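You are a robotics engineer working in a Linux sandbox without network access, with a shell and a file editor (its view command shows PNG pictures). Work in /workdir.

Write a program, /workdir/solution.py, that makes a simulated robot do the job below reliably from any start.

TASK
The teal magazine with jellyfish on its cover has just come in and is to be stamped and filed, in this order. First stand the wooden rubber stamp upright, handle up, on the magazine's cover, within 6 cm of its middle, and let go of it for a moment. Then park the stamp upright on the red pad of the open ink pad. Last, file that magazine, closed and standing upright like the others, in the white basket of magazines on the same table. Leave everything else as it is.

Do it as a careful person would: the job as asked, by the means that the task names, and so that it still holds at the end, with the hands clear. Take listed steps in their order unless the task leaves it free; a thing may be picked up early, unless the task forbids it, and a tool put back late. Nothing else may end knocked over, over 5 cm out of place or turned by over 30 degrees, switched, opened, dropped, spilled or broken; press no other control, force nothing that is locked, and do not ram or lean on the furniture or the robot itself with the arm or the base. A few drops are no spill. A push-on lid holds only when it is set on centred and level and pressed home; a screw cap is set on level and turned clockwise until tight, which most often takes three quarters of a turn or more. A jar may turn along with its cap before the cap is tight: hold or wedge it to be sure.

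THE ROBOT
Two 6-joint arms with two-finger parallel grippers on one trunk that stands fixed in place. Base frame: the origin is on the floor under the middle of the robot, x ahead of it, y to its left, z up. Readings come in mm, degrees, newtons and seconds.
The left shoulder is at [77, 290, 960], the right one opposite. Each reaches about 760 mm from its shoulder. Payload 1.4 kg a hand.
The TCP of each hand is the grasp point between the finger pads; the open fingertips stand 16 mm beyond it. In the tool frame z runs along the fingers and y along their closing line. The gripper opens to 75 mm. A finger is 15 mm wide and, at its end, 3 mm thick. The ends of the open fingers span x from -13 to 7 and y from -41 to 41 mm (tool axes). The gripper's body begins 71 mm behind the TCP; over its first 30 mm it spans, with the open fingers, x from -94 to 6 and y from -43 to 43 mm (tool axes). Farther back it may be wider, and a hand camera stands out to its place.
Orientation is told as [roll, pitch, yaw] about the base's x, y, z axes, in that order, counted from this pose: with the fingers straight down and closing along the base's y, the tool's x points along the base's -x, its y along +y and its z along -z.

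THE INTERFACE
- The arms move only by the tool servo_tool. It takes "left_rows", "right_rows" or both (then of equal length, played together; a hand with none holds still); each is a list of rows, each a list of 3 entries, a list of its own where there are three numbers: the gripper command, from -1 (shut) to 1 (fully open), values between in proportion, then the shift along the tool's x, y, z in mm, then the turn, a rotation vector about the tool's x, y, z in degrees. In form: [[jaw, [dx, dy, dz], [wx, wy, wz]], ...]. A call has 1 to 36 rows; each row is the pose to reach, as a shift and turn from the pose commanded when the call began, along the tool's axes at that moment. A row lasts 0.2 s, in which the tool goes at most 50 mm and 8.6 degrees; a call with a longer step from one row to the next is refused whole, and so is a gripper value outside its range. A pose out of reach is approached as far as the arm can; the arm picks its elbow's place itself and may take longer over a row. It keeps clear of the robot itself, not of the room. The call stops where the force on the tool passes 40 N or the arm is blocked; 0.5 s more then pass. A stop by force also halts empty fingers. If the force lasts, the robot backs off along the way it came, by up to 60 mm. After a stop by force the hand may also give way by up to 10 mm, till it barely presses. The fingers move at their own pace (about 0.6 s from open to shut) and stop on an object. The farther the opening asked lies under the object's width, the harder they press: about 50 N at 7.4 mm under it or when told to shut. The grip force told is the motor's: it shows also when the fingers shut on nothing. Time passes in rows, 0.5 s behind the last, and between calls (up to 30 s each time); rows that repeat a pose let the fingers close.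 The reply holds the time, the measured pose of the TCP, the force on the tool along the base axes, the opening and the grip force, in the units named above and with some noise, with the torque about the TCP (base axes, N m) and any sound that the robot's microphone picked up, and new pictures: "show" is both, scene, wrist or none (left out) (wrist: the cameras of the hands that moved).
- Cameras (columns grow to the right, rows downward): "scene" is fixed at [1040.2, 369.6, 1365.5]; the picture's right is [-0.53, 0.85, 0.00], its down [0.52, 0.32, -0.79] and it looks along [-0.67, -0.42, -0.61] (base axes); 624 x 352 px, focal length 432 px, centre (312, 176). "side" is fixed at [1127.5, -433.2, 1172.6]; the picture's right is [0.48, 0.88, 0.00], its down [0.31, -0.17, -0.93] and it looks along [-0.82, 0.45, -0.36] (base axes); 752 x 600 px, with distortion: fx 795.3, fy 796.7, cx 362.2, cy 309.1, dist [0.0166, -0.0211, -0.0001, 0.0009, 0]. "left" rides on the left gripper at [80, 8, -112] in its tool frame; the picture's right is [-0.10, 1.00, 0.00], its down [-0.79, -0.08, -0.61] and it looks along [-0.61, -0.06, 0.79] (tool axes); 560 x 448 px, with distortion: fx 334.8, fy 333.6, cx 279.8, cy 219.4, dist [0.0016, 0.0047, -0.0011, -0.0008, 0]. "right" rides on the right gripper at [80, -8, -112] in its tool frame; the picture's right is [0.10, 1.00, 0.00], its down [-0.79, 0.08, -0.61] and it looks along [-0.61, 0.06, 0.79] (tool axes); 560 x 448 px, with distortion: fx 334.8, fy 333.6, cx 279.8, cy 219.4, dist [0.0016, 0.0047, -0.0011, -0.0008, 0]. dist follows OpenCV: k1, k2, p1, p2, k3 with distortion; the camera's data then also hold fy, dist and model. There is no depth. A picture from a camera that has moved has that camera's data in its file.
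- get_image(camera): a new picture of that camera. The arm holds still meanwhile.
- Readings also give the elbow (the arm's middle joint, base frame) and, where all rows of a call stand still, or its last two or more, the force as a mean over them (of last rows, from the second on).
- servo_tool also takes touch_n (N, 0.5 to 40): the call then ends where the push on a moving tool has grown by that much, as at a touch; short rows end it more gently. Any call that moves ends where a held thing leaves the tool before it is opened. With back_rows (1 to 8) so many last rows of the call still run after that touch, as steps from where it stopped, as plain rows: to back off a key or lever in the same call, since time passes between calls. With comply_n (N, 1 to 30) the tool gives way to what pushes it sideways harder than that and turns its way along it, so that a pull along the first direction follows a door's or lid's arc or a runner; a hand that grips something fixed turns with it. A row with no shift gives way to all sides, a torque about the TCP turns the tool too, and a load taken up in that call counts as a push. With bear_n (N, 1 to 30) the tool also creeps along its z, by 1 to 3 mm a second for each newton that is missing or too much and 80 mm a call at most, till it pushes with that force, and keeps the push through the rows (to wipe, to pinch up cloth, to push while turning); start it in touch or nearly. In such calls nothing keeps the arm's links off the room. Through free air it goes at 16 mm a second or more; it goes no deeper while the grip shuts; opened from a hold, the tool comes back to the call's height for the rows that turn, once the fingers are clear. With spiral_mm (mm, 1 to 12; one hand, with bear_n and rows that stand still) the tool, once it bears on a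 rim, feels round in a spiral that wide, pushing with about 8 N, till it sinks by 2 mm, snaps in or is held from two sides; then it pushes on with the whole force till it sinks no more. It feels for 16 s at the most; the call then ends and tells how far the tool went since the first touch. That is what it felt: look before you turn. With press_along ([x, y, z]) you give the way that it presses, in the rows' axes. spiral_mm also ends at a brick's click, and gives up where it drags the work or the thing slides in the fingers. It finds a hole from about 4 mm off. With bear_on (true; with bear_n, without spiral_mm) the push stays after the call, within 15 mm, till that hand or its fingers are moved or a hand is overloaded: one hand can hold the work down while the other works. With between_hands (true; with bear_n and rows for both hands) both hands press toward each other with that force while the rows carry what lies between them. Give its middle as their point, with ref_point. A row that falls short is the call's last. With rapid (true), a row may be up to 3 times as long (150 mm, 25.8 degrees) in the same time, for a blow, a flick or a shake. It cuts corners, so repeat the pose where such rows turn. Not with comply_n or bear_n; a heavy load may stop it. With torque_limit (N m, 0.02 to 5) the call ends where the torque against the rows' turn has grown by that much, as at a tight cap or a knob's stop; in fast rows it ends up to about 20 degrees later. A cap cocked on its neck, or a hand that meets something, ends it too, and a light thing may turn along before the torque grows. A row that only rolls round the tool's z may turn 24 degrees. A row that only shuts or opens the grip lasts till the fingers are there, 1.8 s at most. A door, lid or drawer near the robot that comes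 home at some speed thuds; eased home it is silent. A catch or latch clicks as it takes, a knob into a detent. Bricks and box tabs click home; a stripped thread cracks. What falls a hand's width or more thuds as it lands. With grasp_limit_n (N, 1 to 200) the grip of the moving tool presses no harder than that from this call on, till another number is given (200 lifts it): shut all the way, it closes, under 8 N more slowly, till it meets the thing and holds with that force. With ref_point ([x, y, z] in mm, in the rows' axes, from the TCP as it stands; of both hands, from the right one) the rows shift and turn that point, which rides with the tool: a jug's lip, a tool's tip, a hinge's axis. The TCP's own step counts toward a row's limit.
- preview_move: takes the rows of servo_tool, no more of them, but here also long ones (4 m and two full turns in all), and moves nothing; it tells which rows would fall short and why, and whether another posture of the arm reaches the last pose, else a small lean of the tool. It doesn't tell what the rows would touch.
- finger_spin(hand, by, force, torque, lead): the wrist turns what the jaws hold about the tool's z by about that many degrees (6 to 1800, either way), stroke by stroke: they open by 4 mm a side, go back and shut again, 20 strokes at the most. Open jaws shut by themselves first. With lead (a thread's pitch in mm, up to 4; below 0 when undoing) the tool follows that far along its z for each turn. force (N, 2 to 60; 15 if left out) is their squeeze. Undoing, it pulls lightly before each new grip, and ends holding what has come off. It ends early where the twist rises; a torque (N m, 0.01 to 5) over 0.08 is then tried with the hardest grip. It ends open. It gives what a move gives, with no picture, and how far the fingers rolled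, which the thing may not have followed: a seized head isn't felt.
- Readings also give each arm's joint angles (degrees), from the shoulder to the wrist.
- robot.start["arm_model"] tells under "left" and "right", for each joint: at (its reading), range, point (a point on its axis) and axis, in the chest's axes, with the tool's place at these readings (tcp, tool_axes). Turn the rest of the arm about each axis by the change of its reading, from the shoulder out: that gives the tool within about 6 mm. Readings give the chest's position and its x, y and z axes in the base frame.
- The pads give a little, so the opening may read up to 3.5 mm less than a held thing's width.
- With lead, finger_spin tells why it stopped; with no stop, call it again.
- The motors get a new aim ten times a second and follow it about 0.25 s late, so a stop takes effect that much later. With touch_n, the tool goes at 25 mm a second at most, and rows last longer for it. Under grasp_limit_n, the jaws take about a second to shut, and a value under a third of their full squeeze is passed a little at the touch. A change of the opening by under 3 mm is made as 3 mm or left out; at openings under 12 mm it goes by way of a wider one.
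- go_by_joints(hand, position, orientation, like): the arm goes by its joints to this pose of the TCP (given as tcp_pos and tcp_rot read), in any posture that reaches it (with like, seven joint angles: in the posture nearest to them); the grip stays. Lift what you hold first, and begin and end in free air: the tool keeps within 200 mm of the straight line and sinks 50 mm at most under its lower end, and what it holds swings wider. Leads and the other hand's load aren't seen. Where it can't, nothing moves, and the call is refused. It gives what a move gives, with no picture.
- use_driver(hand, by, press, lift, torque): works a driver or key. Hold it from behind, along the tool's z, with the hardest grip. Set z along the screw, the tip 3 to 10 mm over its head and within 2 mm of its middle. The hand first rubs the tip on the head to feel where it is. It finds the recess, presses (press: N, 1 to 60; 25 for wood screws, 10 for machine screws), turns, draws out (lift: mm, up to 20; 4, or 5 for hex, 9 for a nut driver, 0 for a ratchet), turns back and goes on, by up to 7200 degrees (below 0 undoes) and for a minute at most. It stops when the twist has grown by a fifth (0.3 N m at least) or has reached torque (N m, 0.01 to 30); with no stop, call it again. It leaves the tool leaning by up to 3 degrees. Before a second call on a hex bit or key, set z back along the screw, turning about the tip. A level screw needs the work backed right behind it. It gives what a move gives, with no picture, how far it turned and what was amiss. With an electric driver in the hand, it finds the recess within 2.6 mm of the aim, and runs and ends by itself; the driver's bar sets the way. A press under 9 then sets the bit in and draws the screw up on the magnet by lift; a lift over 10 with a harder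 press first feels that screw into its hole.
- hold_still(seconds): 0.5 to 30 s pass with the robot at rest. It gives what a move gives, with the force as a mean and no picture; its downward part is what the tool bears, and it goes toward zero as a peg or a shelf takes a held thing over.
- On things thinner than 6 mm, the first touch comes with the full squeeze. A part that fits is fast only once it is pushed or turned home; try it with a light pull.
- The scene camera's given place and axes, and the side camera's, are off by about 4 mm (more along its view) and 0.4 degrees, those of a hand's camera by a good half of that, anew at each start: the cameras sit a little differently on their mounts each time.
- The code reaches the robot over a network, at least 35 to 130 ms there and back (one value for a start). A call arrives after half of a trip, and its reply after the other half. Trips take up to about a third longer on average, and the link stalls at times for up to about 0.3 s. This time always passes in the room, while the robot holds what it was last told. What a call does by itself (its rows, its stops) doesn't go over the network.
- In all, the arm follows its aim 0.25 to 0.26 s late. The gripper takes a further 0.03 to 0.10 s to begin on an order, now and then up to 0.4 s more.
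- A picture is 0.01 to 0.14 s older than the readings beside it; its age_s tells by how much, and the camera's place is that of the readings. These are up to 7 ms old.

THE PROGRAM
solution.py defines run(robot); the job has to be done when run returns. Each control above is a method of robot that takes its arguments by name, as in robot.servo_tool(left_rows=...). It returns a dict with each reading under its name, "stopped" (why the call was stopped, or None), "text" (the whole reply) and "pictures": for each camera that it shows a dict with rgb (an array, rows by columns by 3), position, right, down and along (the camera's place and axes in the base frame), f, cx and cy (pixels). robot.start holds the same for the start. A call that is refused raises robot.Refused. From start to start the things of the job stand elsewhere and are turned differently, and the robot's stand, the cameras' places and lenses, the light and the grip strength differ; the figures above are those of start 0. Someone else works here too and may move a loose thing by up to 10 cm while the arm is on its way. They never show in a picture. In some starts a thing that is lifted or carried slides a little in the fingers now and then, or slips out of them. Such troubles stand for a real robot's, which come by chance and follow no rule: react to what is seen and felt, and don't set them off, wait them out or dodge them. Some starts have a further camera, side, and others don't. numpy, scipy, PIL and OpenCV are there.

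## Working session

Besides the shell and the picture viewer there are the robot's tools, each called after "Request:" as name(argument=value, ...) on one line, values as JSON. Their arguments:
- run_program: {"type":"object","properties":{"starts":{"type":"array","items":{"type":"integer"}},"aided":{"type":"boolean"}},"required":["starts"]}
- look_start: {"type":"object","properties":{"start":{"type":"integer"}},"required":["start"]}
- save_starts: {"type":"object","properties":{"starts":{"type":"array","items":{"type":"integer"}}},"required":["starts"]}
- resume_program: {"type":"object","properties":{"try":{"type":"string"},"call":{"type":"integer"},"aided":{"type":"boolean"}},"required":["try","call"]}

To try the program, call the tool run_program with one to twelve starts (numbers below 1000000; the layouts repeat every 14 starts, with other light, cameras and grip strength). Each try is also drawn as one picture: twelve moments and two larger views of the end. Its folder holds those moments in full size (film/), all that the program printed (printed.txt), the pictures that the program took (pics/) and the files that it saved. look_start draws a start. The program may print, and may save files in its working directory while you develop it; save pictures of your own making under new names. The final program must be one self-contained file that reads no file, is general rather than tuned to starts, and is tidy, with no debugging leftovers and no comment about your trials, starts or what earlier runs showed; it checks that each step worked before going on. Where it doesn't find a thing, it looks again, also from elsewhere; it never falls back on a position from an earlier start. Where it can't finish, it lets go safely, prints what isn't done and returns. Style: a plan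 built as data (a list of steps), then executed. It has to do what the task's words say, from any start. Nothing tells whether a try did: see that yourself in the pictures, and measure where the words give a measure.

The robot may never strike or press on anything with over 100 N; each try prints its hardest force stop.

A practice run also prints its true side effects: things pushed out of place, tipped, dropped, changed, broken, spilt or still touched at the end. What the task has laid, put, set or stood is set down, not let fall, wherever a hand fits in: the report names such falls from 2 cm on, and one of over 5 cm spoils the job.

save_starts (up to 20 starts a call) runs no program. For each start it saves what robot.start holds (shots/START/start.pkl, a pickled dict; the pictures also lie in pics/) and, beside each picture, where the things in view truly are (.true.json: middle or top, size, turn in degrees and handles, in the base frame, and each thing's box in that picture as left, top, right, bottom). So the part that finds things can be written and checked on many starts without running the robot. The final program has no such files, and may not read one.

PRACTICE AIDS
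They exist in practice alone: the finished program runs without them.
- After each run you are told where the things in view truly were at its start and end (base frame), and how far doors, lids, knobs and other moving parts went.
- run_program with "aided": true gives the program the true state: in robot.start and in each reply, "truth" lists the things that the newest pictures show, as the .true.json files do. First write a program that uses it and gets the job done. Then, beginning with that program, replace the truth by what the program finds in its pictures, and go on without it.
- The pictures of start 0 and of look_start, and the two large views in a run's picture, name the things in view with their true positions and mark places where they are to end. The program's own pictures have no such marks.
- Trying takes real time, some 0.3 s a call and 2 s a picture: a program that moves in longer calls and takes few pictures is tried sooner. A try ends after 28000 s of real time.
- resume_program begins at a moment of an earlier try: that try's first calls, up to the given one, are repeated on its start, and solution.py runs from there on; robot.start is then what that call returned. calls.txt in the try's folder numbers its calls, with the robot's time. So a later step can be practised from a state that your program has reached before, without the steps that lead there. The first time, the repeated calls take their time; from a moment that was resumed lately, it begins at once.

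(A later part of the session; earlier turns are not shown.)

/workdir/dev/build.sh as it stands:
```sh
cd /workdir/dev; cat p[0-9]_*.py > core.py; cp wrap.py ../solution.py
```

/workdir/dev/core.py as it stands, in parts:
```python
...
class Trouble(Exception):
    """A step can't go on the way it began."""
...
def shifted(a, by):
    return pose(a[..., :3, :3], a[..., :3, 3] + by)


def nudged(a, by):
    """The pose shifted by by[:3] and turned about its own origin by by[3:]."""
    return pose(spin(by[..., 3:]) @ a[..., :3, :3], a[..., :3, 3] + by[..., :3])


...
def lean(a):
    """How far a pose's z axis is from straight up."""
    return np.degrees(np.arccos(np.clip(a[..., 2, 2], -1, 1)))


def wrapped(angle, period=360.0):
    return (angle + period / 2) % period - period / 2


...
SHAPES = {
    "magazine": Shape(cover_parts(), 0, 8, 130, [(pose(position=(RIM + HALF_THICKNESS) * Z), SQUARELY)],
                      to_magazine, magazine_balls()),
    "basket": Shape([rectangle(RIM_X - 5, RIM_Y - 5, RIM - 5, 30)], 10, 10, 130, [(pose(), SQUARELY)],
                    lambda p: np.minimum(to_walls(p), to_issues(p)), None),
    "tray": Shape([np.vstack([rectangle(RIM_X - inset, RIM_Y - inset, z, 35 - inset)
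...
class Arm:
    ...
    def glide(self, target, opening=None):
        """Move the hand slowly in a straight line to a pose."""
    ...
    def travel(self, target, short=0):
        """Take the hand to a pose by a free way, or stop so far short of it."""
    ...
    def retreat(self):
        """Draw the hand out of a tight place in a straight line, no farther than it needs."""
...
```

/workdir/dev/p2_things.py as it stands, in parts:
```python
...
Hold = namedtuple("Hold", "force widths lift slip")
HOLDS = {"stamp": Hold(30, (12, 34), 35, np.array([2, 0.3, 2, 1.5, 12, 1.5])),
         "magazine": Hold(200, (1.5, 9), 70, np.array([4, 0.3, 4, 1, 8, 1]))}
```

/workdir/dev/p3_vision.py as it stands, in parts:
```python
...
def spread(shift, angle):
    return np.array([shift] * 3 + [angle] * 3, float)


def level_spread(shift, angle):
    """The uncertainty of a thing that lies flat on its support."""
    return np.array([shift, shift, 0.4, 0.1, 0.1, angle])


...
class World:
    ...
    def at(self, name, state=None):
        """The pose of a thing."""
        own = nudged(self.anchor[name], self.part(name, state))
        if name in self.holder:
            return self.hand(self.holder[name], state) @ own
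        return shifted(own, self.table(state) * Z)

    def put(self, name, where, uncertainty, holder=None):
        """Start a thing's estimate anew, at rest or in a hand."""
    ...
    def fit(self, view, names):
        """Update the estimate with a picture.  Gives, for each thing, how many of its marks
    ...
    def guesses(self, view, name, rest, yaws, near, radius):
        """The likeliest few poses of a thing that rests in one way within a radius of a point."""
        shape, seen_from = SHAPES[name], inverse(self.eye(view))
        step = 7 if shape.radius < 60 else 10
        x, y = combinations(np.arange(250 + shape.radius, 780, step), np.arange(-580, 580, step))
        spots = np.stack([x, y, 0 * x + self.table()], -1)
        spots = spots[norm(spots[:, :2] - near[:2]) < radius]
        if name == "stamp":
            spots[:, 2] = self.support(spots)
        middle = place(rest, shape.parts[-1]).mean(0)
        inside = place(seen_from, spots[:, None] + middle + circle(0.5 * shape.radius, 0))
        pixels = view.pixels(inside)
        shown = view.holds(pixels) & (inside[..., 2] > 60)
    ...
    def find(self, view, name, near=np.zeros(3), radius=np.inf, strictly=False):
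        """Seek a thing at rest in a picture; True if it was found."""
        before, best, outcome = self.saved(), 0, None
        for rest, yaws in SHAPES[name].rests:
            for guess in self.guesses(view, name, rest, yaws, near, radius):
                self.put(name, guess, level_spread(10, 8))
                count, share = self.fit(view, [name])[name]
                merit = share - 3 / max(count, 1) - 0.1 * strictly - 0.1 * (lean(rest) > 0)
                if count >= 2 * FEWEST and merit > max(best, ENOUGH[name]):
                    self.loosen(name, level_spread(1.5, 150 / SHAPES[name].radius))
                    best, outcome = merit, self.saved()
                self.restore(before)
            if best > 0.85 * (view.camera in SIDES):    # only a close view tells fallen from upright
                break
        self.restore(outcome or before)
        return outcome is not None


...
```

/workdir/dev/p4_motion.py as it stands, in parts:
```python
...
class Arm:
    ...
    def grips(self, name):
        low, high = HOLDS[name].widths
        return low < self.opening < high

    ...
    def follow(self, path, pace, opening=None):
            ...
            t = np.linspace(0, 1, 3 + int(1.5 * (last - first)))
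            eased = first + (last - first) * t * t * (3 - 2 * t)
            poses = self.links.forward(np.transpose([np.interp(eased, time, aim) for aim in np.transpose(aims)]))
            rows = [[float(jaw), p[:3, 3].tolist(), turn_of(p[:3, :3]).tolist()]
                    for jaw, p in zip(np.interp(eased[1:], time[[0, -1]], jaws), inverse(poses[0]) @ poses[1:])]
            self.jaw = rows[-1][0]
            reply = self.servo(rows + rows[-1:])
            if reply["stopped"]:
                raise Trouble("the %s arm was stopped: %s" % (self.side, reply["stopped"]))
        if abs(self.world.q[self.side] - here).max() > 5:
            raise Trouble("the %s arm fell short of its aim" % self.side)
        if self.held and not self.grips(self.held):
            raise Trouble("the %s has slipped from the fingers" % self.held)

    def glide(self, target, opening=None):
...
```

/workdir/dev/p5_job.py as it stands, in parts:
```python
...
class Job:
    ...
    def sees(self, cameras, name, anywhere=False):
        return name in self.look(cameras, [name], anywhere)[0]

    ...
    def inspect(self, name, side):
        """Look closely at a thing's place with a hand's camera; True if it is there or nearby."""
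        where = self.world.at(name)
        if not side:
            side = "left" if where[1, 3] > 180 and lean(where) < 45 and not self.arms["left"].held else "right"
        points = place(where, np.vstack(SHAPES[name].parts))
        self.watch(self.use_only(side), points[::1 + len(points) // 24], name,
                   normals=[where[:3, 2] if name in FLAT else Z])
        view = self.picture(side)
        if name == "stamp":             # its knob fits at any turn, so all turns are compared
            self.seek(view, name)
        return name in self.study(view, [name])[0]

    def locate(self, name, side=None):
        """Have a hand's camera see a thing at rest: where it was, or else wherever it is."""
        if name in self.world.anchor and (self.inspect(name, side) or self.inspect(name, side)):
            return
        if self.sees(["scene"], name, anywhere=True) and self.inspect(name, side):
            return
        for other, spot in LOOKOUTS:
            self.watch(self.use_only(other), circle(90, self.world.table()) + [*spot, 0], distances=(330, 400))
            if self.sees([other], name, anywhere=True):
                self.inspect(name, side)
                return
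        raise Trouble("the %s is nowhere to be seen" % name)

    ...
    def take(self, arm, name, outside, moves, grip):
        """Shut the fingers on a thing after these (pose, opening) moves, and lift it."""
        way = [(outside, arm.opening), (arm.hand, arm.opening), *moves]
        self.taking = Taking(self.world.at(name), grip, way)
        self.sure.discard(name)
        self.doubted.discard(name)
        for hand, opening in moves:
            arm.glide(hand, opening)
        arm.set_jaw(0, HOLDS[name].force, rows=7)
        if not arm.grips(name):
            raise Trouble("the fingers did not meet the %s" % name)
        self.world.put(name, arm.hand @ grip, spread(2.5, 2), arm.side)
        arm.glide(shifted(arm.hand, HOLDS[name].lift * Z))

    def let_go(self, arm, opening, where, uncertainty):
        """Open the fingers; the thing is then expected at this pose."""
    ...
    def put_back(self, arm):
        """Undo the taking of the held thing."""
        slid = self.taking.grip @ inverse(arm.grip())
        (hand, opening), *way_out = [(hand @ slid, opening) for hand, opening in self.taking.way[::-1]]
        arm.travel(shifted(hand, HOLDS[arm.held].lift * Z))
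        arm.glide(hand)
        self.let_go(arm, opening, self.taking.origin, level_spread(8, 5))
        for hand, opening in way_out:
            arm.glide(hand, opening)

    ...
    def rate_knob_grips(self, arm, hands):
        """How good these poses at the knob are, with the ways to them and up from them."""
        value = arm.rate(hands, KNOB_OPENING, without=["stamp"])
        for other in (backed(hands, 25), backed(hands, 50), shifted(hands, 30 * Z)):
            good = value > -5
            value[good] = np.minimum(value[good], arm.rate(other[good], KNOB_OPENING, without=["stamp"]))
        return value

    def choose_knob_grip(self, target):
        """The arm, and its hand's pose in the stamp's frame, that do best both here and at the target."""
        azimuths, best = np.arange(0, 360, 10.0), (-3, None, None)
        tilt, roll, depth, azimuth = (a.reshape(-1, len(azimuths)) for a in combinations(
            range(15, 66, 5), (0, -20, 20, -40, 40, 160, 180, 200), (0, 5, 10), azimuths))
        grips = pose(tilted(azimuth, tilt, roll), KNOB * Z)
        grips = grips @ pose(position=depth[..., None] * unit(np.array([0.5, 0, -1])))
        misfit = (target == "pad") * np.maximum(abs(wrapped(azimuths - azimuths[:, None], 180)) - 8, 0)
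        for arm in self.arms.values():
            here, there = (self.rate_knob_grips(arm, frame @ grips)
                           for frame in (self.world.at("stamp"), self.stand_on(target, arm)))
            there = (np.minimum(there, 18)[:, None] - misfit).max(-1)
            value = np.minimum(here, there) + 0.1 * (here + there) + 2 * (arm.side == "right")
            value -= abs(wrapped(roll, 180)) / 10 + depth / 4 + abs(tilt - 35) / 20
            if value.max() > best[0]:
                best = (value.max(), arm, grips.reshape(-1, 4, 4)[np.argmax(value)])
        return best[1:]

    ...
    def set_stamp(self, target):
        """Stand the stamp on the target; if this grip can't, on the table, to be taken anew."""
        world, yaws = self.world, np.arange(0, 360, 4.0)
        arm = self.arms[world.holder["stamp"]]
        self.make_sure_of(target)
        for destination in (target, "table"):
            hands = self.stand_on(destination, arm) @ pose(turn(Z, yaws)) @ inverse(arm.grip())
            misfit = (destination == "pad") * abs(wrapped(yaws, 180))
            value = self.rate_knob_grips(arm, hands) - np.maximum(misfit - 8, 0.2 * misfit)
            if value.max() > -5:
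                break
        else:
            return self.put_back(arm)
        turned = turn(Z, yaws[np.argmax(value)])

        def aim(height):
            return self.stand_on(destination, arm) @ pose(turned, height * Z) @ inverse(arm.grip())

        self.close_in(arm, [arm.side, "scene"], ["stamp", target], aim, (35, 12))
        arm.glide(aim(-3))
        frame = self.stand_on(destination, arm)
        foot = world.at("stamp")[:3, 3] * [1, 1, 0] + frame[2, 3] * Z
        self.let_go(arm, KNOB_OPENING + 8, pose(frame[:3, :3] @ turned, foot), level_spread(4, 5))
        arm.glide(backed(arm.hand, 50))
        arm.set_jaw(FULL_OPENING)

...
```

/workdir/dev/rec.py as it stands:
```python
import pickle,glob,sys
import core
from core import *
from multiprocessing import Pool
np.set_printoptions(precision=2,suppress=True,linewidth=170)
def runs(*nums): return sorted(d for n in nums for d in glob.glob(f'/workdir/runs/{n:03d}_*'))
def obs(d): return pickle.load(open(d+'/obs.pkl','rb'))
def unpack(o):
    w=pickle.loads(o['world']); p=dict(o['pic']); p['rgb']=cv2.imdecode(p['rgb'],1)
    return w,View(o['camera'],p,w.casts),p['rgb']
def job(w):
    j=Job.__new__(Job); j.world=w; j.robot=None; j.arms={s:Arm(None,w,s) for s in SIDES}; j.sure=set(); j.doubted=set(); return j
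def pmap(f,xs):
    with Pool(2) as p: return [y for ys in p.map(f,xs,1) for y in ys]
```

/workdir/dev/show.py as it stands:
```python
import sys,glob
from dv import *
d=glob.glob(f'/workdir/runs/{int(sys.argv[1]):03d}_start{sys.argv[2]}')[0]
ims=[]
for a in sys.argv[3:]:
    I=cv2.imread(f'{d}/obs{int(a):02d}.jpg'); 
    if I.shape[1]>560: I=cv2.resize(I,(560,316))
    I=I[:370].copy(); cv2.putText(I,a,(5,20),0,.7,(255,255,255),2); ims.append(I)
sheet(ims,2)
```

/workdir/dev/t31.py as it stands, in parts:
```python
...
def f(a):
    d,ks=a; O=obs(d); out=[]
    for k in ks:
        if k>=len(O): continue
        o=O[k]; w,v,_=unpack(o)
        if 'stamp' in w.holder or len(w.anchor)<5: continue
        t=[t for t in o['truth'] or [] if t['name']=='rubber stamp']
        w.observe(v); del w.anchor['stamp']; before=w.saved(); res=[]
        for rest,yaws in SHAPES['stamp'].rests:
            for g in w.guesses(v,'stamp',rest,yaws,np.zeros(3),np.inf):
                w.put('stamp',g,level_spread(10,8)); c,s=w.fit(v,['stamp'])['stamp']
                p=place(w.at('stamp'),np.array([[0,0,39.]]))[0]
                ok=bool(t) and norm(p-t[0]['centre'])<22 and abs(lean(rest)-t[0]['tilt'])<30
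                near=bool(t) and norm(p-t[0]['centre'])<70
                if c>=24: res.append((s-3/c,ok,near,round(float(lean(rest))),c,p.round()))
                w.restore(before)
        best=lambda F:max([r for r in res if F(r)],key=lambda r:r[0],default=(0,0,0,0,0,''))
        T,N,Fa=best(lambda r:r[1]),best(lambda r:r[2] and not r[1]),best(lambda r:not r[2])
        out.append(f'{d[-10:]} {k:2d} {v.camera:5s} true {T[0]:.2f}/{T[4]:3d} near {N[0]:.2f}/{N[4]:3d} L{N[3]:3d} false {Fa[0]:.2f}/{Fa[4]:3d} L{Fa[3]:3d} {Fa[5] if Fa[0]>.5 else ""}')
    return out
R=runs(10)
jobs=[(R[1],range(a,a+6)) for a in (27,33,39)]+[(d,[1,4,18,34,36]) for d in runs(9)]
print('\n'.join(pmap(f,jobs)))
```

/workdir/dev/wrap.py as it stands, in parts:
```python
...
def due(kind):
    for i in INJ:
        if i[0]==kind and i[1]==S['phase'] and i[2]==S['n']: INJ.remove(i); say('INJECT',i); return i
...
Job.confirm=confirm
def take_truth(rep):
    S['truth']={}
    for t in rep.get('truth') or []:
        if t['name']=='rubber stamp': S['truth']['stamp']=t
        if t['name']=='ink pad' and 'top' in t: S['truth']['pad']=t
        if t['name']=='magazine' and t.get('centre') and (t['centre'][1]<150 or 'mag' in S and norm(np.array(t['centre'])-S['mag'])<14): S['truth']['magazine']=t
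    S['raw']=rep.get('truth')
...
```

```bash
cd /workdir/dev && python3 - <<'E'
def sub(f,a,b):
    s=open(f).read(); assert s.count(a)==1,(f,a,s.count(a)); open(f,'w').write(s.replace(a,b))
sub('p3_vision.py','np.arange(250 + shape.radius, 780, step)','np.arange(280 + shape.radius, 780, step)')
sub('p5_job.py','value -= abs(wrapped(roll, 180)) / 10 + depth / 4 + abs(tilt - 35) / 20','value -= abs(wrapped(roll, 180)) / 10 + 10 * (roll > 90) + depth / 4 + abs(tilt - 35) / 20')
sub('p5_job.py','''            if self.sees([other], name, anywhere=True):
                self.inspect(name, side)
                return
''','''            if self.sees([other], name, anywhere=True) and self.inspect(name, side):
                return
''')
sub('p5_job.py','''        where = self.world.at(name)
        if not side:''','''        where = self.world.at(name)
        self.sure.discard(name)
        if not side:''')
sub('p5_job.py','''best = np.arange(0, 360, 10.0), (-3, None, None)''','''best = np.arange(0, 360, 10.0), (-np.inf, None, None)''')
sub('p5_job.py','''            if value.max() > best[0]:''','''            value[np.minimum(here, there) < 1] = -np.inf
            if value.max() > best[0]:''')
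sub('p5_job.py','good = value > -5','good = value > 0')
sub('p5_job.py','if value.max() > -5:','if value.max() > 0:')
sub('p4_motion.py','''                raise Trouble("the %s arm was stopped: %s" % (self.side, reply["stopped"]))
''','''                raise Trouble("the %s arm was stopped: %s" % (self.side, reply["stopped"]))
            if self.held and not self.grips(self.held):
                raise Trouble("the %s has slipped from the fingers" % self.held)
''')
sub('p4_motion.py','''fell short of its aim" % self.side)
        if self.held and not self.grips(self.held):
            raise Trouble("the %s has slipped from the fingers" % self.held)
''','''fell short of its aim" % self.side)
''')
E
sh build.sh; export OPENBLAS_NUM_THREADS=1; python3 t32.py n 1 3 4 5 6 12; timeout 500 python3 t32.py f $(seq 0 13)
```

```text
 1 r az -21 tilt 25 rel 25 ybank  0.0 camup  0.4 dep  0 v 18 | r az   0 tilt 35 rel 35 ybank  0.0 camup -0.6 dep  0 v 25
 3 r az 143 tilt 20 rel 20 ybank  0.0 camup -0.3 dep  0 v 25 | r az   0 tilt 35 rel 35 ybank  0.0 camup -0.6 dep  0 v 25
 4 r az -30 tilt 35 rel 35 ybank  0.0 camup -0.6 dep  0 v 22 | r az   0 tilt 35 rel 35 ybank  0.0 camup -0.6 dep  0 v 25
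 5 l az -32 tilt 35 rel 35 ybank  0.0 camup -0.6 dep 10 v 16 | r az -10 tilt 45 rel 45 ybank  0.0 camup -0.7 dep 10 v 25
 6 r az 147 tilt 15 rel 15 ybank  0.0 camup -0.3 dep  0 v 19 | r az   0 tilt 35 rel 35 ybank  0.0 camup -0.6 dep  0 v 25
12 r az  16 tilt 35 rel 35 ybank  0.2 camup -0.5 dep 10 v 17 | r az   0 tilt 40 rel 40 ybank  0.0 camup -0.6 dep  0 v 25
 0 tab k2 [ 399. -221.] axis    6: none | table none
 0 mag k1 [613.   6.] axis  173: r az  -7 tilt 51 rel 40 ybank  0.0 camup -0.8 dep 10 v  4
 1 tab k2 [382. 106.] axis  -18: none | table none
 1 mag k1 [518. -72.] axis   57: none | table l az -97 tilt 41 rel 55 ybank -0.1 camup  0.6 dep 10 v  2
 2 tab k1 [ 347. -207.] axis  -57: r az 123 tilt 36 rel 55 ybank -0.0 camup  0.6 dep 10 v  6
 2 mag k2 [544. -73.] axis   20: none | table none
 3 tab k1 [ 323. -142.] axis  -32: r az 128 tilt 28 rel 65 ybank  0.0 camup  0.5 dep 10 v  6
 3 mag k1 [ 556. -122.] axis   96: r az -54 tilt 36 rel 60 ybank  0.0 camup  0.6 dep 10 v  5
 4 tab k1 [ 395. -169.] axis  -27: r az 107 tilt 39 rel 65 ybank  0.1 camup  0.6 dep 10 v  3
 4 mag k1 [568. -53.] axis   82: none | table l az -85 tilt 37 rel 55 ybank -0.2 camup  0.6 dep 10 v  2
 5 tab k1 [423.  38.] axis   13: none | table none
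 5 mag k1 [545. -29.] axis  -74: r az  71 tilt 32 rel 65 ybank  0.2 camup  0.5 dep 10 v  2
 6 tab k2 [ 405. -291.] axis  -54: none | table none
 6 mag k1 [491. -33.] axis -167: r az -23 tilt 32 rel 65 ybank -0.0 camup  0.5 dep 10 v  5
 7 tab k1 [398.  81.] axis   -9: none | table none
 7 mag k2 [517.  -0.] axis  -64: r az 103 tilt 45 rel 65 ybank  0.1 camup -0.7 dep 10 v  3
 8 tab k1 [356. 124.] axis -166: r az  -2 tilt 32 rel 60 ybank -0.0 camup  0.5 dep 10 v  6
 8 mag k1 [568. -27.] axis   44: none | table none
 9 tab k1 [ 432. -212.] axis -170: r az  10 tilt 46 rel 45 ybank  0.0 camup -0.7 dep 10 v  5
 9 mag k1 [554.  56.] axis -119: r az  86 tilt 41 rel 55 ybank  0.1 camup  0.6 dep 10 v  3
10 tab k1 [370. 109.] axis   32: none | table none
10 mag k1 [542. -69.] axis -114: r az  82 tilt 32 rel 60 ybank  0.0 camup  0.5 dep 10 v  6
11 tab k1 [ 328. -110.] axis  -80: r az 100 tilt 36 rel 55 ybank -0.0 camup  0.6 dep 10 v  6
11 mag k2 [553.  59.] axis   47: none | table none
12 tab k2 [345. 104.] axis   65: l az -91 tilt 48 rel 65 ybank  0.1 camup -0.7 dep 10 v  3
12 mag k1 [571. -53.] axis  -49: r az  85 tilt 39 rel 65 ybank  0.1 camup  0.6 dep 10 v  3
13 tab k1 [321. 104.] axis  -89: l az  75 tilt 32 rel 60 ybank -0.0 camup  0.5 dep 10 v  6
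13 mag k1 [572.  68.] axis -157: none | table l az  39 tilt 32 rel 60 ybank  0.0 camup  0.5 dep 10 v  6
```

```bash
cd /workdir/dev && python3 - <<'E'
def sub(f,a,b):
    s=open(f).read(); assert s.count(a)==1,(f,a,s.count(a)); open(f,'w').write(s.replace(a,b))
sub('p2_things.py','Hold(30, (12, 34), 35,','Hold(30, (12, 34), 15,')
sub('p5_job.py','''        arm.glide(shifted(arm.hand, HOLDS[name].lift * Z))
''','''        arm.glide(shifted(arm.hand, HOLDS[name].lift * Z))
        arm.retreat()
''')
sub('p5_job.py','arm.travel(shifted(hand, HOLDS[arm.held].lift * Z))','arm.travel(shifted(hand, 50 * Z))')
sub('wrap.py','''def take_truth(rep):''','''_let_go=Job.let_go
def let_go(self,arm,*a):      # ('topple',phase,None,angle): the hand leans the stamp sideways before it opens
    n=S['n']; S['n']=None; i=due('topple'); S['n']=n
    if i:
        ax=self.world.at('stamp')[:3,0]; ax=ax*np.sign(ax[0]); h=arm.hand
        arm.glide(nudged(h,np.r_[0,0,3,i[3]*ax])); _let_go(self,arm,70,*a[1:]); arm.glide(shifted(h,40*Z)); return
    _let_go(self,arm,*a)
Job.let_go=let_go
_skew=Job.choose_skew
def choose_skew(self,arm):      # ('noskew',phase,0): forces put_back once
    return None if due('noskew') else _skew(self,arm)
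Job.choose_skew=choose_skew
def take_truth(rep):''')
E
sh build.sh
cat > inject.txt <<'E'
[('topple','set_stamp pad',None,-50),('noskew','file_magazine',0)]
[('topple','set_stamp pad',None,50),('refuse','take_magazine',3)]
E
```

```text
(no output)
```

Request:
run_program(starts=[34,36], aided=true)

```text
start 34: the program ran to its end; ended at 403 s after 163 calls; force stops 0; side effects: none; picture: runs/011_start34/film.png
truly, at the start (base frame, mm): rubber stamp middle [335.0, -40.0, 759.0], turned -83.0 degrees; magazine middle [560.0, -110.0, 819.0], turned 0.0 degrees; ink pad top [394.0, -468.0, 734.0], turned -54.0 degrees; front half of issue thirteen middle [482.0, 201.0, 857.0], turned to -0.0 degrees (shut 0.0, open 178.0); magazine middle [482.0, 204.0, 856.0], turned 0.0 degrees; front half of issue twelve middle [487.0, 213.0, 858.0], turned to -0.0 degrees (shut 0.0, open 178.0); front half of issue eleven middle [479.0, 224.0, 859.0], turned to -0.0 degrees (shut 0.0, open 178.0); magazine middle [487.0, 215.0, 857.0], turned 0.0 degrees; magazine middle [479.0, 226.0, 858.0], turned 0.0 degrees; front half of issue ten middle [483.0, 235.0, 860.0], turned to -0.0 degrees (shut 0.0, open 178.0); front half of issue eight middle [477.0, 245.0, 862.0], turned to -0.0 degrees (shut 0.0, open 178.0); magazine middle [483.0, 237.0, 859.0], turned 0.0 degrees; magazine middle [477.0, 248.0, 862.0], turned 0.0 degrees; front half of issue nine middle [482.0, 239.0, 855.0], turned to -0.0 degrees (shut 0.0, open 178.0); magazine middle [482.0, 242.0, 855.0], turned 0.0 degrees; front half of issue six middle [476.0, 255.0, 865.0], turned to -0.0 degrees (shut 0.0, open 178.0)
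truly, at the end (base frame, mm): rubber stamp middle [394.0, -467.0, 773.0], turned 127.0 degrees; magazine middle [481.0, 196.0, 855.0], turned 0.0 degrees; ink pad top [394.0, -468.0, 734.0], turned -54.0 degrees; magazine middle [481.0, 282.0, 858.0], turned 0.0 degrees; front half of issue one middle [481.0, 280.0, 858.0], turned to -0.0 degrees (shut 0.0, open 178.0); magazine middle [476.0, 258.0, 864.0], turned 0.0 degrees; magazine middle [491.0, 278.0, 863.0], turned 0.0 degrees; front half of issue six middle [476.0, 256.0, 865.0], turned to -0.0 degrees (shut 0.0, open 178.0); magazine middle [480.0, 268.0, 860.0], turned 0.0 degrees; front half of issue two middle [491.0, 275.0, 864.0], turned to -0.0 degrees (shut 0.0, open 178.0); front half of issue four middle [480.0, 265.0, 861.0], turned to -0.0 degrees (shut 0.0, open 178.0); magazine middle [481.0, 272.0, 856.0], turned 0.0 degrees; front half of issue three middle [481.0, 269.0, 856.0], turned to -0.0 degrees (shut 0.0, open 178.0); magazine middle [477.0, 248.0, 862.0], turned 0.0 degrees; front half of issue eight middle [477.0, 245.0, 862.0], turned to -0.0 degrees (shut 0.0, open 178.0); magazine middle [479.0, 262.0, 853.0], turned 0.0 degrees
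truly, parts that move: front half of issue thirteen turns from 0 (shut) to 178 (open) degrees: -0 at the start, -0 to -0 on the way, -0 at the end; front half of issue twelve turns from 0 (shut) to 178 (open) degrees: -0 at the start, -0 to -0 on the way, -0 at the end; front half of issue eleven turns from 0 (shut) to 178 (open) degrees: -0 at the start, -0 to -0 on the way, -0 at the end; front half of issue ten turns from 0 (shut) to 178 (open) degrees: -0 at the start, -0 to -0 on the way, -0 at the end; front half of issue eight turns from 0 (shut) to 178 (open) degrees: -0 at the start, -0 to -0 on the way, -0 at the end; front half of issue nine turns from 0 (shut) to 178 (open) degrees: -0 at the start, -0 to -0 on the way, -0 at the end; front half of issue six turns from 0 (shut) to 178 (open) degrees: -0 at the start, -0 to -0 on the way, -0 at the end; front half of issue one turns from 0 (shut) to 178 (open) degrees: -0 at the start, -0 to -0 on the way, -0 at the end
Trouble in trying to stand the stamp on the magazine's cover: the right arm can't reach there.
Trouble in trying to park the stamp on the ink pad: the right arm can't reach there.

start 36: the program ran to its end; ended at 794 s after 243 calls; force stops 0; side effects: none; picture: runs/011_start36/film.png
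truly, at the start (base frame, mm): rubber stamp middle [377.0, 163.0, 759.0], turned -158.0 degrees; magazine middle [560.0, -10.0, 819.0], turned 0.0 degrees; ink pad top [410.0, -276.0, 734.0], turned -121.0 degrees; white plastic basket top [480.0, 300.0, 723.0], turned 0.0 degrees; front half of issue thirteen middle [481.0, 301.0, 857.0], turned to -0.0 degrees (shut 0.0, open 178.0); magazine middle [481.0, 304.0, 856.0], turned 0.0 degrees; front half of issue eleven middle [479.0, 324.0, 859.0], turned to -0.0 degrees (shut 0.0, open 178.0); front half of issue twelve middle [487.0, 313.0, 858.0], turned to -0.0 degrees (shut 0.0, open 178.0); magazine middle [487.0, 315.0, 857.0], turned 0.0 degrees; magazine middle [479.0, 326.0, 858.0], turned 0.0 degrees; front half of issue ten middle [483.0, 335.0, 860.0], turned to -0.0 degrees (shut 0.0, open 178.0); front half of issue eight middle [477.0, 345.0, 862.0], turned to -0.0 degrees (shut 0.0, open 178.0); magazine middle [483.0, 337.0, 859.0], turned 0.0 degrees; magazine middle [477.0, 348.0, 862.0], turned 0.0 degrees; front half of issue nine middle [482.0, 339.0, 855.0], turned to -0.0 degrees (shut 0.0, open 178.0); magazine middle [482.0, 342.0, 855.0], turned 0.0 degrees
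truly, at the end (base frame, mm): rubber stamp middle [415.0, -277.0, 773.0], turned -120.0 degrees; magazine middle [479.0, 294.0, 855.0], turned 0.0 degrees; ink pad top [410.0, -276.0, 734.0], turned -121.0 degrees; front half of issue six middle [476.0, 356.0, 865.0], turned to -0.0 degrees (shut 0.0, open 178.0); magazine middle [476.0, 358.0, 864.0], turned 0.0 degrees; magazine middle [477.0, 348.0, 862.0], turned 0.0 degrees; front half of issue eight middle [477.0, 345.0, 862.0], turned to -0.0 degrees (shut 0.0, open 178.0); front half of issue four middle [480.0, 365.0, 861.0], turned to -0.0 degrees (shut 0.0, open 178.0); magazine middle [480.0, 368.0, 860.0], turned 0.0 degrees; front half of issue two middle [490.0, 376.0, 864.0], turned to -0.0 degrees (shut 0.0, open 178.0); magazine middle [490.0, 378.0, 863.0], turned 0.0 degrees; front half of issue three middle [481.0, 370.0, 856.0], turned to -0.0 degrees (shut 0.0, open 178.0); magazine middle [481.0, 372.0, 856.0], turned 0.0 degrees; front half of issue seven middle [481.0, 350.0, 857.0], turned to -0.0 degrees (shut 0.0, open 178.0); magazine middle [481.0, 352.0, 857.0], turned 0.0 degrees; magazine middle [479.0, 362.0, 853.0], turned 0.0 degrees
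truly, parts that move: front half of issue thirteen turns from 0 (shut) to 178 (open) degrees: -0 at the start, -0 to -0 on the way, -0 at the end; front half of issue eleven turns from 0 (shut) to 178 (open) degrees: -0 at the start, -0 to -0 on the way, -0 at the end; front half of issue twelve turns from 0 (shut) to 178 (open) degrees: -0 at the start, -0 to -0 on the way, -0 at the end; front half of issue ten turns from 0 (shut) to 178 (open) degrees: -0 at the start, -0 to -0 on the way, -0 at the end; front half of issue eight turns from 0 (shut) to 178 (open) degrees: -0 at the start, -0 to -0 on the way, -0 at the end; front half of issue nine turns from 0 (shut) to 178 (open) degrees: -0 at the start, -0 to -0 on the way, -0 at the end; front half of issue six turns from 0 (shut) to 178 (open) degrees: -0 at the start, -0 to -0 on the way, -0 at the end; front half of issue four turns from 0 (shut) to 178 (open) degrees: -0 at the start, -0 to -0 on the way, -0 at the end
Trouble in trying to park the stamp on the ink pad: the stamp is not where it was.
Trouble in trying to park the stamp on the ink pad: the stamp is nowhere to be seen.
Trouble in trying to park the stamp on the ink pad: the stamp is nowhere to be seen.
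Trouble in trying to park the stamp on the ink pad: the stamp is nowhere to be seen.
Trouble in trying to park the stamp on the ink pad: the stamp is nowhere to be seen.
Trouble in trying to file the magazine in the white basket: injected.
```

```bash
cd /workdir/dev && f(){ sed -n "/$2/,/$3/p" ../runs/011_start$1/log.txt | grep -v -E 'route|settled' | sed 's/, /,/g' | cut -c1-130 | head -$4; echo; }; f 34 'take_stamp mag' 'set_stamp mag' 24 | tail -14;  f 34 'INJECT.*topple' 'take_magazine' 14; f 34 'INJECT.*noskew' 'choose_edge' 18;  f 36 'INJECT.*topple' 'take_magazine' 400 | grep -E 'SEEK.*True|OBS.*sta[+!]|PRINT|choose_-|INJ' | head -50
```

```text
[ 14  60.7] OBS7 right bas-7/0.43 tra+15/0.93 sta+28/1.00[-5,4,0]
[ 15  64.5]   #7 r 10 rows [335.2,-34.4,791.5] w 46.0 g 0.0 F [-1.1,0.6,1.1] 
[ 16  65.9]   #8 r 4 rows [332.0,-36.6,786.2] w 46.0 g 0.0 F [-2.7,-2.2,1.0] 
[ 17  67.5]   #9 r 5 rows [332.6,-36.6,787.1] w 46.0 g 0.1 F [0.7,0.8,-2.2] 
[ 18  67.5] OBS8 right tra!13/0.46 sta+20/1.00[-5,4,0]
[ 19  71.3]   #10 r 7 rows [332.5,-36.8,787.3] w 30.1 g 26.9 F [-0.6,-0.6,-0.9] 
[ 20  73.1]   #11 r 6 rows [329.7,-38.5,799.5] w 30.1 g 27.4 F [0.2,-0.2,-2.8] 
[ 21  74.7]   #12 r 5 rows [331.8,-39.6,808.9] w 30.1 g 27.1 F [-0.4,0.5,-3.7] 
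[ 22  74.7] OBS9 right bas-5/0.40 tra+13/0.92 sta+40/0.88[-3,2,0]tilt0/1
[ 23  74.7] OBS10 scene mag+189/0.83[-4,3,0] bas+50/0.88 tra+25/1.00 pad+65/1.00[-5,4,0] sta+26/0.77[-3,1,0]tilt0/1
[ 23  74.7] set_stamp magazine
[ 28  93.5] take_stamp magazine
[ 28  93.5] set_stamp magazine

[ 70 182.9] INJECT ('topple','set_stamp pad',None,-50)
[ 70 182.9] PRINT Trouble in trying to park the stamp on the ink pad: the right arm can't reach there.
[ 70 182.9] recover
[ 71 184.8]   #6 r 6 rows [397.8,-473.6,798.1] w 30.1 g 26.9 F [-0.6,0.1,1.4] 
[ 72 187.4]   #7 r 10 rows [394.6,-456.5,816.4] w 30.1 g 27.0 F [-1.0,-0.2,-3.2] 
[ 72 187.4] take_stamp pad
[ 72 187.4] set_stamp pad
[ 73 187.4] OBS33 right pad+31/1.00[-4,2,1] sta+88/0.76[-3,1,0]tilt1/3
[ 74 187.4] OBS34 scene mag+189/0.75[-3,2,1] bas+50/0.88 tra+30/1.00 pad+44/1.00[-4,2,1] sta+48/0.71[-3,1,0]tilt1/3
[ 75 191.3]   #1 r 5 rows [395.2,-469.0,835.0] w 30.1 g 26.6 F [0.9,1.4,-2.5] 
[ 76 191.3] OBS35 right pad+22/1.00[-4,2,1] sta+88/0.66[-4,0,-1]tilt0/2
[ 77 191.3] OBS36 scene mag+189/0.77[-3,2,1] bas+50/0.88 tra+30/1.00 pad+50/1.00[-4,2,1] sta+48/0.44[-4,0,0]tilt0/2
[ 78 195.9]   #2 r 9 rows [398.3,-474.4,817.2] w 30.1 g 26.4 F [0.3,0.3,1.3] 
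[ 79 197.5]   #3 r 5 rows [395.4,-472.5,811.8] w 30.1 g 26.8 F [0.0,0.1,0.8] 

[111 267.7] INJECT ('noskew','file_magazine',0)
[111 267.7] put_back
[112 270.8]   #1 l 7 rows [490.3,-3.9,945.8] w 4.6 g 57.2 F [-1.0,0.1,0.9] 
[113 274.2]   #2 l 14 rows [491.1,-8.2,892.1] w 4.6 g 57.3 F [-1.8,0.5,1.4] 
[114 277.2]   #3 l 8 rows [493.5,-10.8,903.6] w 15.2 g 0.6 F [-0.2,0.9,-0.1] 
[115 280.4]   #4 l 13 rows [485.1,-5.0,864.0] w 29.2 g 0.2 F [1.4,-0.6,1.5] 
[116 283.0]   #5 l 10 rows [481.8,-4.4,835.1] w 55.4 g 0.2 F [-0.7,1.1,2.6] 
[117 287.2]   #6 l 18 rows [410.2,-3.1,827.6] w 55.4 g 0.0 F [2.3,-0.2,-2.8] 
[117 287.2] take_magazine
[117 287.2] locate basket left
[118 294.3]   #1 l 23 rows [370.5,114.7,1051.0] w 55.4 g 0.1 F [-1.0,-0.3,-1.6] 
[119 294.3] OBS50 left mag-7/1.00 bas+49/0.94
[119 294.3] locate magazine left
[120 298.8]   #2 l 14 rows [363.0,-78.0,1037.3] w 55.4 g 0.0 F [-0.5,1.4,0.7] 
[121 298.8] OBS51 left mag+176/0.93[-4,2,0] bas+28/0.61 tra+19/0.68
[121 298.8] choose_edge_grip

[ 61 156.8] INJECT ('topple','set_stamp pad',None,50)
[ 69 188.7]   SEEK right stamp  True [385.6,-294.0,719.7] 0 3s
[ 69 188.7] OBS31 right mag+52/0.77[2,2,-1] tra+41/0.95 pad+20/1.00[2,2,-1] sta+33/0.73[9,-36,15]tilt0/74
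[ 70 188.7] OBS32 scene mag+189/0.79[2,2,-1] bas+52/0.85 tra+36/0.86 pad+56/0.91[2,2,-1] sta!32/0.00
[ 70 188.7]    choose_-> right ([0.0,0.0,61.0],[5.7,0.0,-8.2],[0.0,10.0,0.0]) 10s
[ 74 215.8] OBS33 right pad+55/0.95[2,3,-1] sta!77/0.01
[ 74 215.8] PRINT Trouble in trying to park the stamp on the ink pad: the stamp is not where it was.
[ 77 224.5] OBS34 right mag+24/0.88[2,2,-1] pad+51/0.94[2,3,-1] sta!63/0.00
[ 79 234.5] OBS35 right mag+50/0.86[2,3,-1] tra+21/1.00 pad+56/0.93[2,3,-1] sta!75/0.00
[ 80 234.5]   SEEK scene stamp anywhere True [385.1,-252.5,732.9] 0 1s
[ 80 234.5] OBS36 scene mag+189/0.83[3,2,-1] bas+52/0.85 tra+42/0.74 pad+57/1.00[2,3,-1] sta+83/0.58[8,6,28]tilt0/74
[ 82 246.2] OBS37 right mag+57/0.70[3,2,-1] tra+22/0.95 pad+57/1.00[2,3,-1] sta!83/0.08
[ 84 255.8] OBS38 right mag+120/0.72[3,2,-1] bas+28/0.93 tra+47/0.83 pad+53/1.00[2,2,-1] sta!79/0.19
[ 86 262.7] OBS39 right mag+48/0.83[3,2,-1] tra+18/1.00 pad+57/1.00[2,2,-1] sta!83/0.07
[ 92 286.7]   SEEK right stamp anywhere True [378.0,-243.5,719.8] 0 2s
[ 92 286.7] OBS41 right mag+116/0.87[3,2,-1] tra+29/0.79 pad+34/0.85[3,2,-1] sta+26/0.54[1,15,15]tilt0/74
[ 94 293.1] OBS42 right mag+18/0.72[3,2,-1] tra+30/0.80 pad+47/0.87[3,2,-1] sta!65/0.06
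[ 94 293.1] PRINT Trouble in trying to park the stamp on the ink pad: the stamp is nowhere to be seen.
[ 96 302.6] OBS43 right mag+42/0.81[3,2,-1] tra+30/0.97 pad+41/0.88[3,2,-1] sta!85/0.02
[ 98 312.1] OBS44 right mag+20/0.70[3,2,-1] tra+30/0.77 pad+49/0.86[3,2,-1] sta!65/0.03
[ 99 312.1] OBS45 scene mag+189/0.77[3,2,-1] bas+52/0.85 tra+46/0.67 pad+65/0.92[3,2,-1] sta+45/0.62[-1,11,15]tilt0/74
[101 322.5] OBS46 right mag+43/0.81[4,2,-1] tra+30/1.00 pad+42/0.90[3,2,-1] sta!74/0.03
[105 338.8] OBS48 right mag+27/0.89[4,3,-1] bas+17/0.94 tra+40/0.85 pad+52/0.94[3,2,-1] sta!86/0.07
[111 364.1] OBS50 right mag+113/0.89[4,3,-1] tra+29/0.76 pad+35/0.83[4,2,-1] sta!23/0.00
[111 364.1] PRINT Trouble in trying to park the stamp on the ink pad: the stamp is nowhere to be seen.
[113 371.4] OBS51 right mag+18/0.67[4,3,-1] tra+30/0.73 pad+50/0.86[4,2,-1] sta!65/0.05
[115 381.5] OBS52 right mag+39/0.82[4,3,-1] tra+29/1.00 pad+43/0.91[4,2,-1] sta!74/0.03
[116 381.5]   SEEK scene stamp anywhere True [382.8,-261.9,719.6] 0 1s
[116 381.5] OBS53 scene mag+189/0.81[4,3,-1] bas+52/0.85 tra+48/0.69 pad+61/0.98[4,2,-1] sta+50/0.58[6,-4,15]tilt0/74
[118 394.2] OBS54 right tra+25/1.00 pad+55/1.00[4,2,-1] sta!63/0.02
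[122 411.8] OBS56 right mag+29/0.90[4,3,-1] bas+17/0.94 tra+38/0.82 pad+54/1.00[4,2,-1] sta!72/0.08
[128 438.0]   SEEK right stamp anywhere True [379.3,-244.1,719.6] 0 3s
[128 438.0] OBS58 right mag+112/0.91[5,3,-1] tra+29/0.79 pad+35/0.83[4,2,-1] sta+25/0.52[2,14,15]tilt0/74
[130 445.1] OBS59 right mag+18/0.72[5,3,-1] tra+30/0.70 pad+49/0.86[4,2,-1] sta!65/0.06
[130 445.1] PRINT Trouble in trying to park the stamp on the ink pad: the stamp is nowhere to be seen.
[132 455.8] OBS60 right mag+35/0.91[5,3,-1] tra+29/1.00 pad+42/0.88[4,2,-1] sta!85/0.04
[134 466.5] OBS61 right mag+18/0.67[5,3,-1] tra+31/0.81 pad+49/0.86[4,2,-1] sta!65/0.02
[135 466.5] OBS62 scene mag+189/0.79[5,3,-1] bas+52/0.85 tra+49/0.65 pad+65/0.92[4,2,-1] sta+46/0.61[1,11,15]tilt0/74
[137 477.6] OBS63 right mag+38/0.89[5,3,-1] tra+30/1.00 pad+43/0.91[4,2,-1] sta!75/0.01
[141 495.2] OBS65 right mag+25/0.88[5,3,-1] bas+17/0.94 tra+38/0.82 pad+51/0.94[4,2,-1] sta!85/0.11
[147 521.5] OBS67 right mag+114/0.92[5,3,-1] tra+29/0.79 pad+35/0.83[4,2,-1] sta!22/0.00
[147 521.5] PRINT Trouble in trying to park the stamp on the ink pad: the stamp is nowhere to be seen.
[149 528.8] OBS68 right mag+20/0.70[5,3,-1] tra+31/0.77 pad+50/0.86[4,2,-1] sta!63/0.05
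[151 540.6] OBS69 right mag+37/0.84[5,3,-1] tra+29/1.00 pad+43/0.91[5,2,-1] sta!75/0.01
[152 540.6]   SEEK scene stamp anywhere True [383.3,-261.3,732.7] 0 1s
[152 540.6] OBS70 scene mag+189/0.82[6,3,-1] bas+52/0.85 tra+49/0.67 pad+58/1.00[5,2,-1] sta+77/0.58[6,-3,28]tilt0/74
[154 554.4] OBS71 right mag-7/1.00 tra+26/0.92 pad+51/1.00[5,2,-1] sta!78/0.14
[158 573.2]   SEEK right stamp anywhere True [344.3,-240.0,748.7] 91 3s
[158 573.2] OBS73 right mag+48/0.85[6,3,-1] bas+18/1.00 tra+16/0.88 pad+59/1.00[5,2,-1] sta+106/0.54[2,1,4]tilt91/74
[160 580.3] OBS74 right mag-1/1.00 bas-8/1.00 tra+21/1.00 pad+60/1.00[5,2,-1] sta+115/0.56[3,1,4]tilt91/74
```

```bash
cd /workdir/dev && sed -n "/set_stamp mag/,/OBS14/p" ../runs/011_start34/log.txt | sed 's/, /,/g' | cut -c1-130 | head -24; grep -m1 'choose_->' ../runs/011_start34/log.txt; python3 - <<'E'
def sub(f,a,b):
    s=open(f).read(); assert s.count(a)==1,(f,a,s.count(a)); open(f,'w').write(s.replace(a,b))
sub('p3_vision.py','''        for rest, yaws in SHAPES[name].rests:
            for guess in self.guesses(view, name, rest, yaws, near, radius):
                self.put(name, guess, level_spread(10, 8))
                count, share = self.fit(view, [name])[name]
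                merit = share - 3 / max(count, 1) - 0.1 * strictly - 0.1 * (lean(rest) > 0)
''','''        for rest, yaws in SHAPES[name].rests:
            fallen = lean(rest) > 0
            for guess in self.guesses(view, name, rest, yaws, near, radius):
                self.put(name, guess, spread(8, 10) if fallen else level_spread(10, 8))
                count, share = self.fit(view, [name])[name]
                merit = share - 20 / max(count * SHAPES[name].spacing, 1) - 0.1 * (strictly + fallen)
''')
sub('p3_vision.py','if best > 0.85 *','if best > 0.78 *')
sub('t31.py',"level_spread(10,8))","spread(8,10) if lean(rest) else level_spread(10,8))")
sub('t31.py',"s-3/c","s-20/3/c")
sub('t31.py',"round(float(lean(rest)))","round(float(lean(w.at('stamp'))))")
sub('t31.py',"abs(lean(rest)-t[0]['tilt'])<30","abs(lean(w.at('stamp'))-t[0]['tilt'])<12")
sub('t31.py',"jobs=[(R[1],range(a,a+6)) for a in (27,33,39)]+[(d,[1,4,18,34,36]) for d in runs(9)]","jobs=[(runs(11)[1],range(a,a+4)) for a in (31,35,39)]+[(R[1],[27,30,32,38])]+[(d,[1,4,34]) for d in runs(9)]")
E
sh build.sh; export OPENBLAS_NUM_THREADS=1; python3 t31.py;  python3 show.py 11 36 31 33 35 37
```

```text
[ 23  74.7] set_stamp magazine
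[ 23  74.7]   route right room 24 2s
[ 24  83.9]   #1 r 24 rows [368.5,-39.1,944.3] w 30.1 g 27.2 F [-8.1,-4.5,-3.3] 
[ 25  89.3]   #2 r 24 rows [483.5,-73.9,966.2] w 30.1 g 27.3 F [0.7,1.0,1.1] 
[ 26  89.3] OBS11 right mag+59/0.92[-4,3,1] bas+22/1.00 tra-5/1.00 sta+77/0.75[-6,1,0]tilt8/6
[ 27  89.3] OBS12 scene mag+184/0.76[-4,3,1] bas+50/0.88 tra+16/1.00 pad+65/1.00[-5,3,1] sta+35/1.00[-6,2,0]tilt8/6
[ 27  89.3] PRINT Trouble in trying to stand the stamp on the magazine's cover: the right arm can't reach there.
[ 27  89.3] recover
[ 28  93.5]   #3 r 6 rows [483.5,-74.1,966.0] w 30.1 g 27.1 F [1.7,1.5,1.1] 
[ 28  93.5] take_stamp magazine
[ 28  93.5] set_stamp magazine
[ 29  93.5] OBS13 right mag+59/0.90[-4,3,1] bas+21/1.00 tra-5/1.00 sta+77/0.79[-6,3,0]tilt8/6
[ 30  93.5] OBS14 scene mag+184/0.75[-4,3,1] bas+50/0.88 tra+16/1.00 pad+65/1.00[-5,4,1] sta+34/0.97[-7,2,1]tilt8/6
[  5  24.6]    choose_-> right ([0.0, 0.0, 61.0], [-1.7, -2.0, -9.7], [7.7, -6.4, 0.0]) 12s
11_start36 31 right true 0.85/ 77 near 0.00/  0 L  0 false 0.57/ 81 L108 [294. 100. 741.]
11_start36 32 scene true 0.76/ 90 near 0.61/ 69 L120 false 0.00/  0 L  0 
11_start36 33 right true 0.71/114 near 0.45/ 87 L113 false 0.14/ 81 L  0 
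11_start36 34 right true 0.82/114 near 0.47/105 L103 false 0.00/  0 L  0 
11_start36 35 right true 0.83/113 near 0.52/ 81 L105 false 0.00/  0 L  0 
11_start36 36 scene true 0.70/108 near 0.74/ 82 L125 false 0.00/  0 L  0 
11_start36 37 right true 0.83/113 near 0.44/ 95 L108 false 0.00/  0 L  0 
11_start36 38 right true 0.69/110 near 0.45/ 88 L  0 false 0.00/  0 L  0 
11_start36 39 right true 0.79/113 near 0.47/ 94 L105 false 0.00/  0 L  0 
11_start36 40 left  true 0.00/  0 near 0.00/  0 L  0 false 0.50/ 76 L 94 [ 696. -314.  729.]
11_start36 41 right true 0.75/ 58 near 0.41/ 25 L  0 false 0.00/  0 L  0 
11_start36 42 right true 0.76/110 near 0.38/113 L113 false 0.49/ 46 L111 
10_start30 27 scene true 0.00/  0 near 0.00/  0 L  0 false 0.68/115 L124 [289. 536. 741.]
10_start30 30 left  true 0.00/  0 near 0.00/  0 L  0 false 0.49/ 64 L101 
10_start30 32 right true 0.00/  0 near 0.00/  0 L  0 false 0.05/ 26 L 91 
10_start30 38 right true 0.00/  0 near 0.00/  0 L  0 false 0.44/ 28 L109 
09_start10  1 right true 0.81/103 near 0.73/109 L 82 false 0.00/  0 L  0 
09_start10  4 right true 0.76/ 95 near 0.53/ 73 L115 false 0.00/  0 L  0 
09_start10 34 left  true 0.93/ 99 near 0.54/ 80 L121 false 0.63/ 45 L106 [ 493. -358.  732.]
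09_start12  4 right true 0.81/ 88 near 0.56/ 76 L129 false 0.00/  0 L  0 
09_start12 34 left  true 0.91/ 71 near 0.76/ 77 L 70 false 0.00/  0 L  0 
09_start17  1 right true 0.67/ 88 near 0.54/104 L110 false 0.00/  0 L  0 
09_start17  4 right true 0.62/ 87 near 0.44/104 L100 false 0.00/  0 L  0 
09_start17 34 left  true 0.91/ 83 near 0.70/ 72 L 72 false 0.41/ 30 L107 
09_start26  1 right true 0.87/ 82 near 0.59/ 94 L104 false 0.00/  0 L  0 
09_start26  4 right true 0.79/ 87 near 0.55/ 75 L128 false 0.00/  0 L  0 
09_start26 34 left  true 0.79/107 near 0.78/ 79 L 70 false 0.00/  0 L  0 
```

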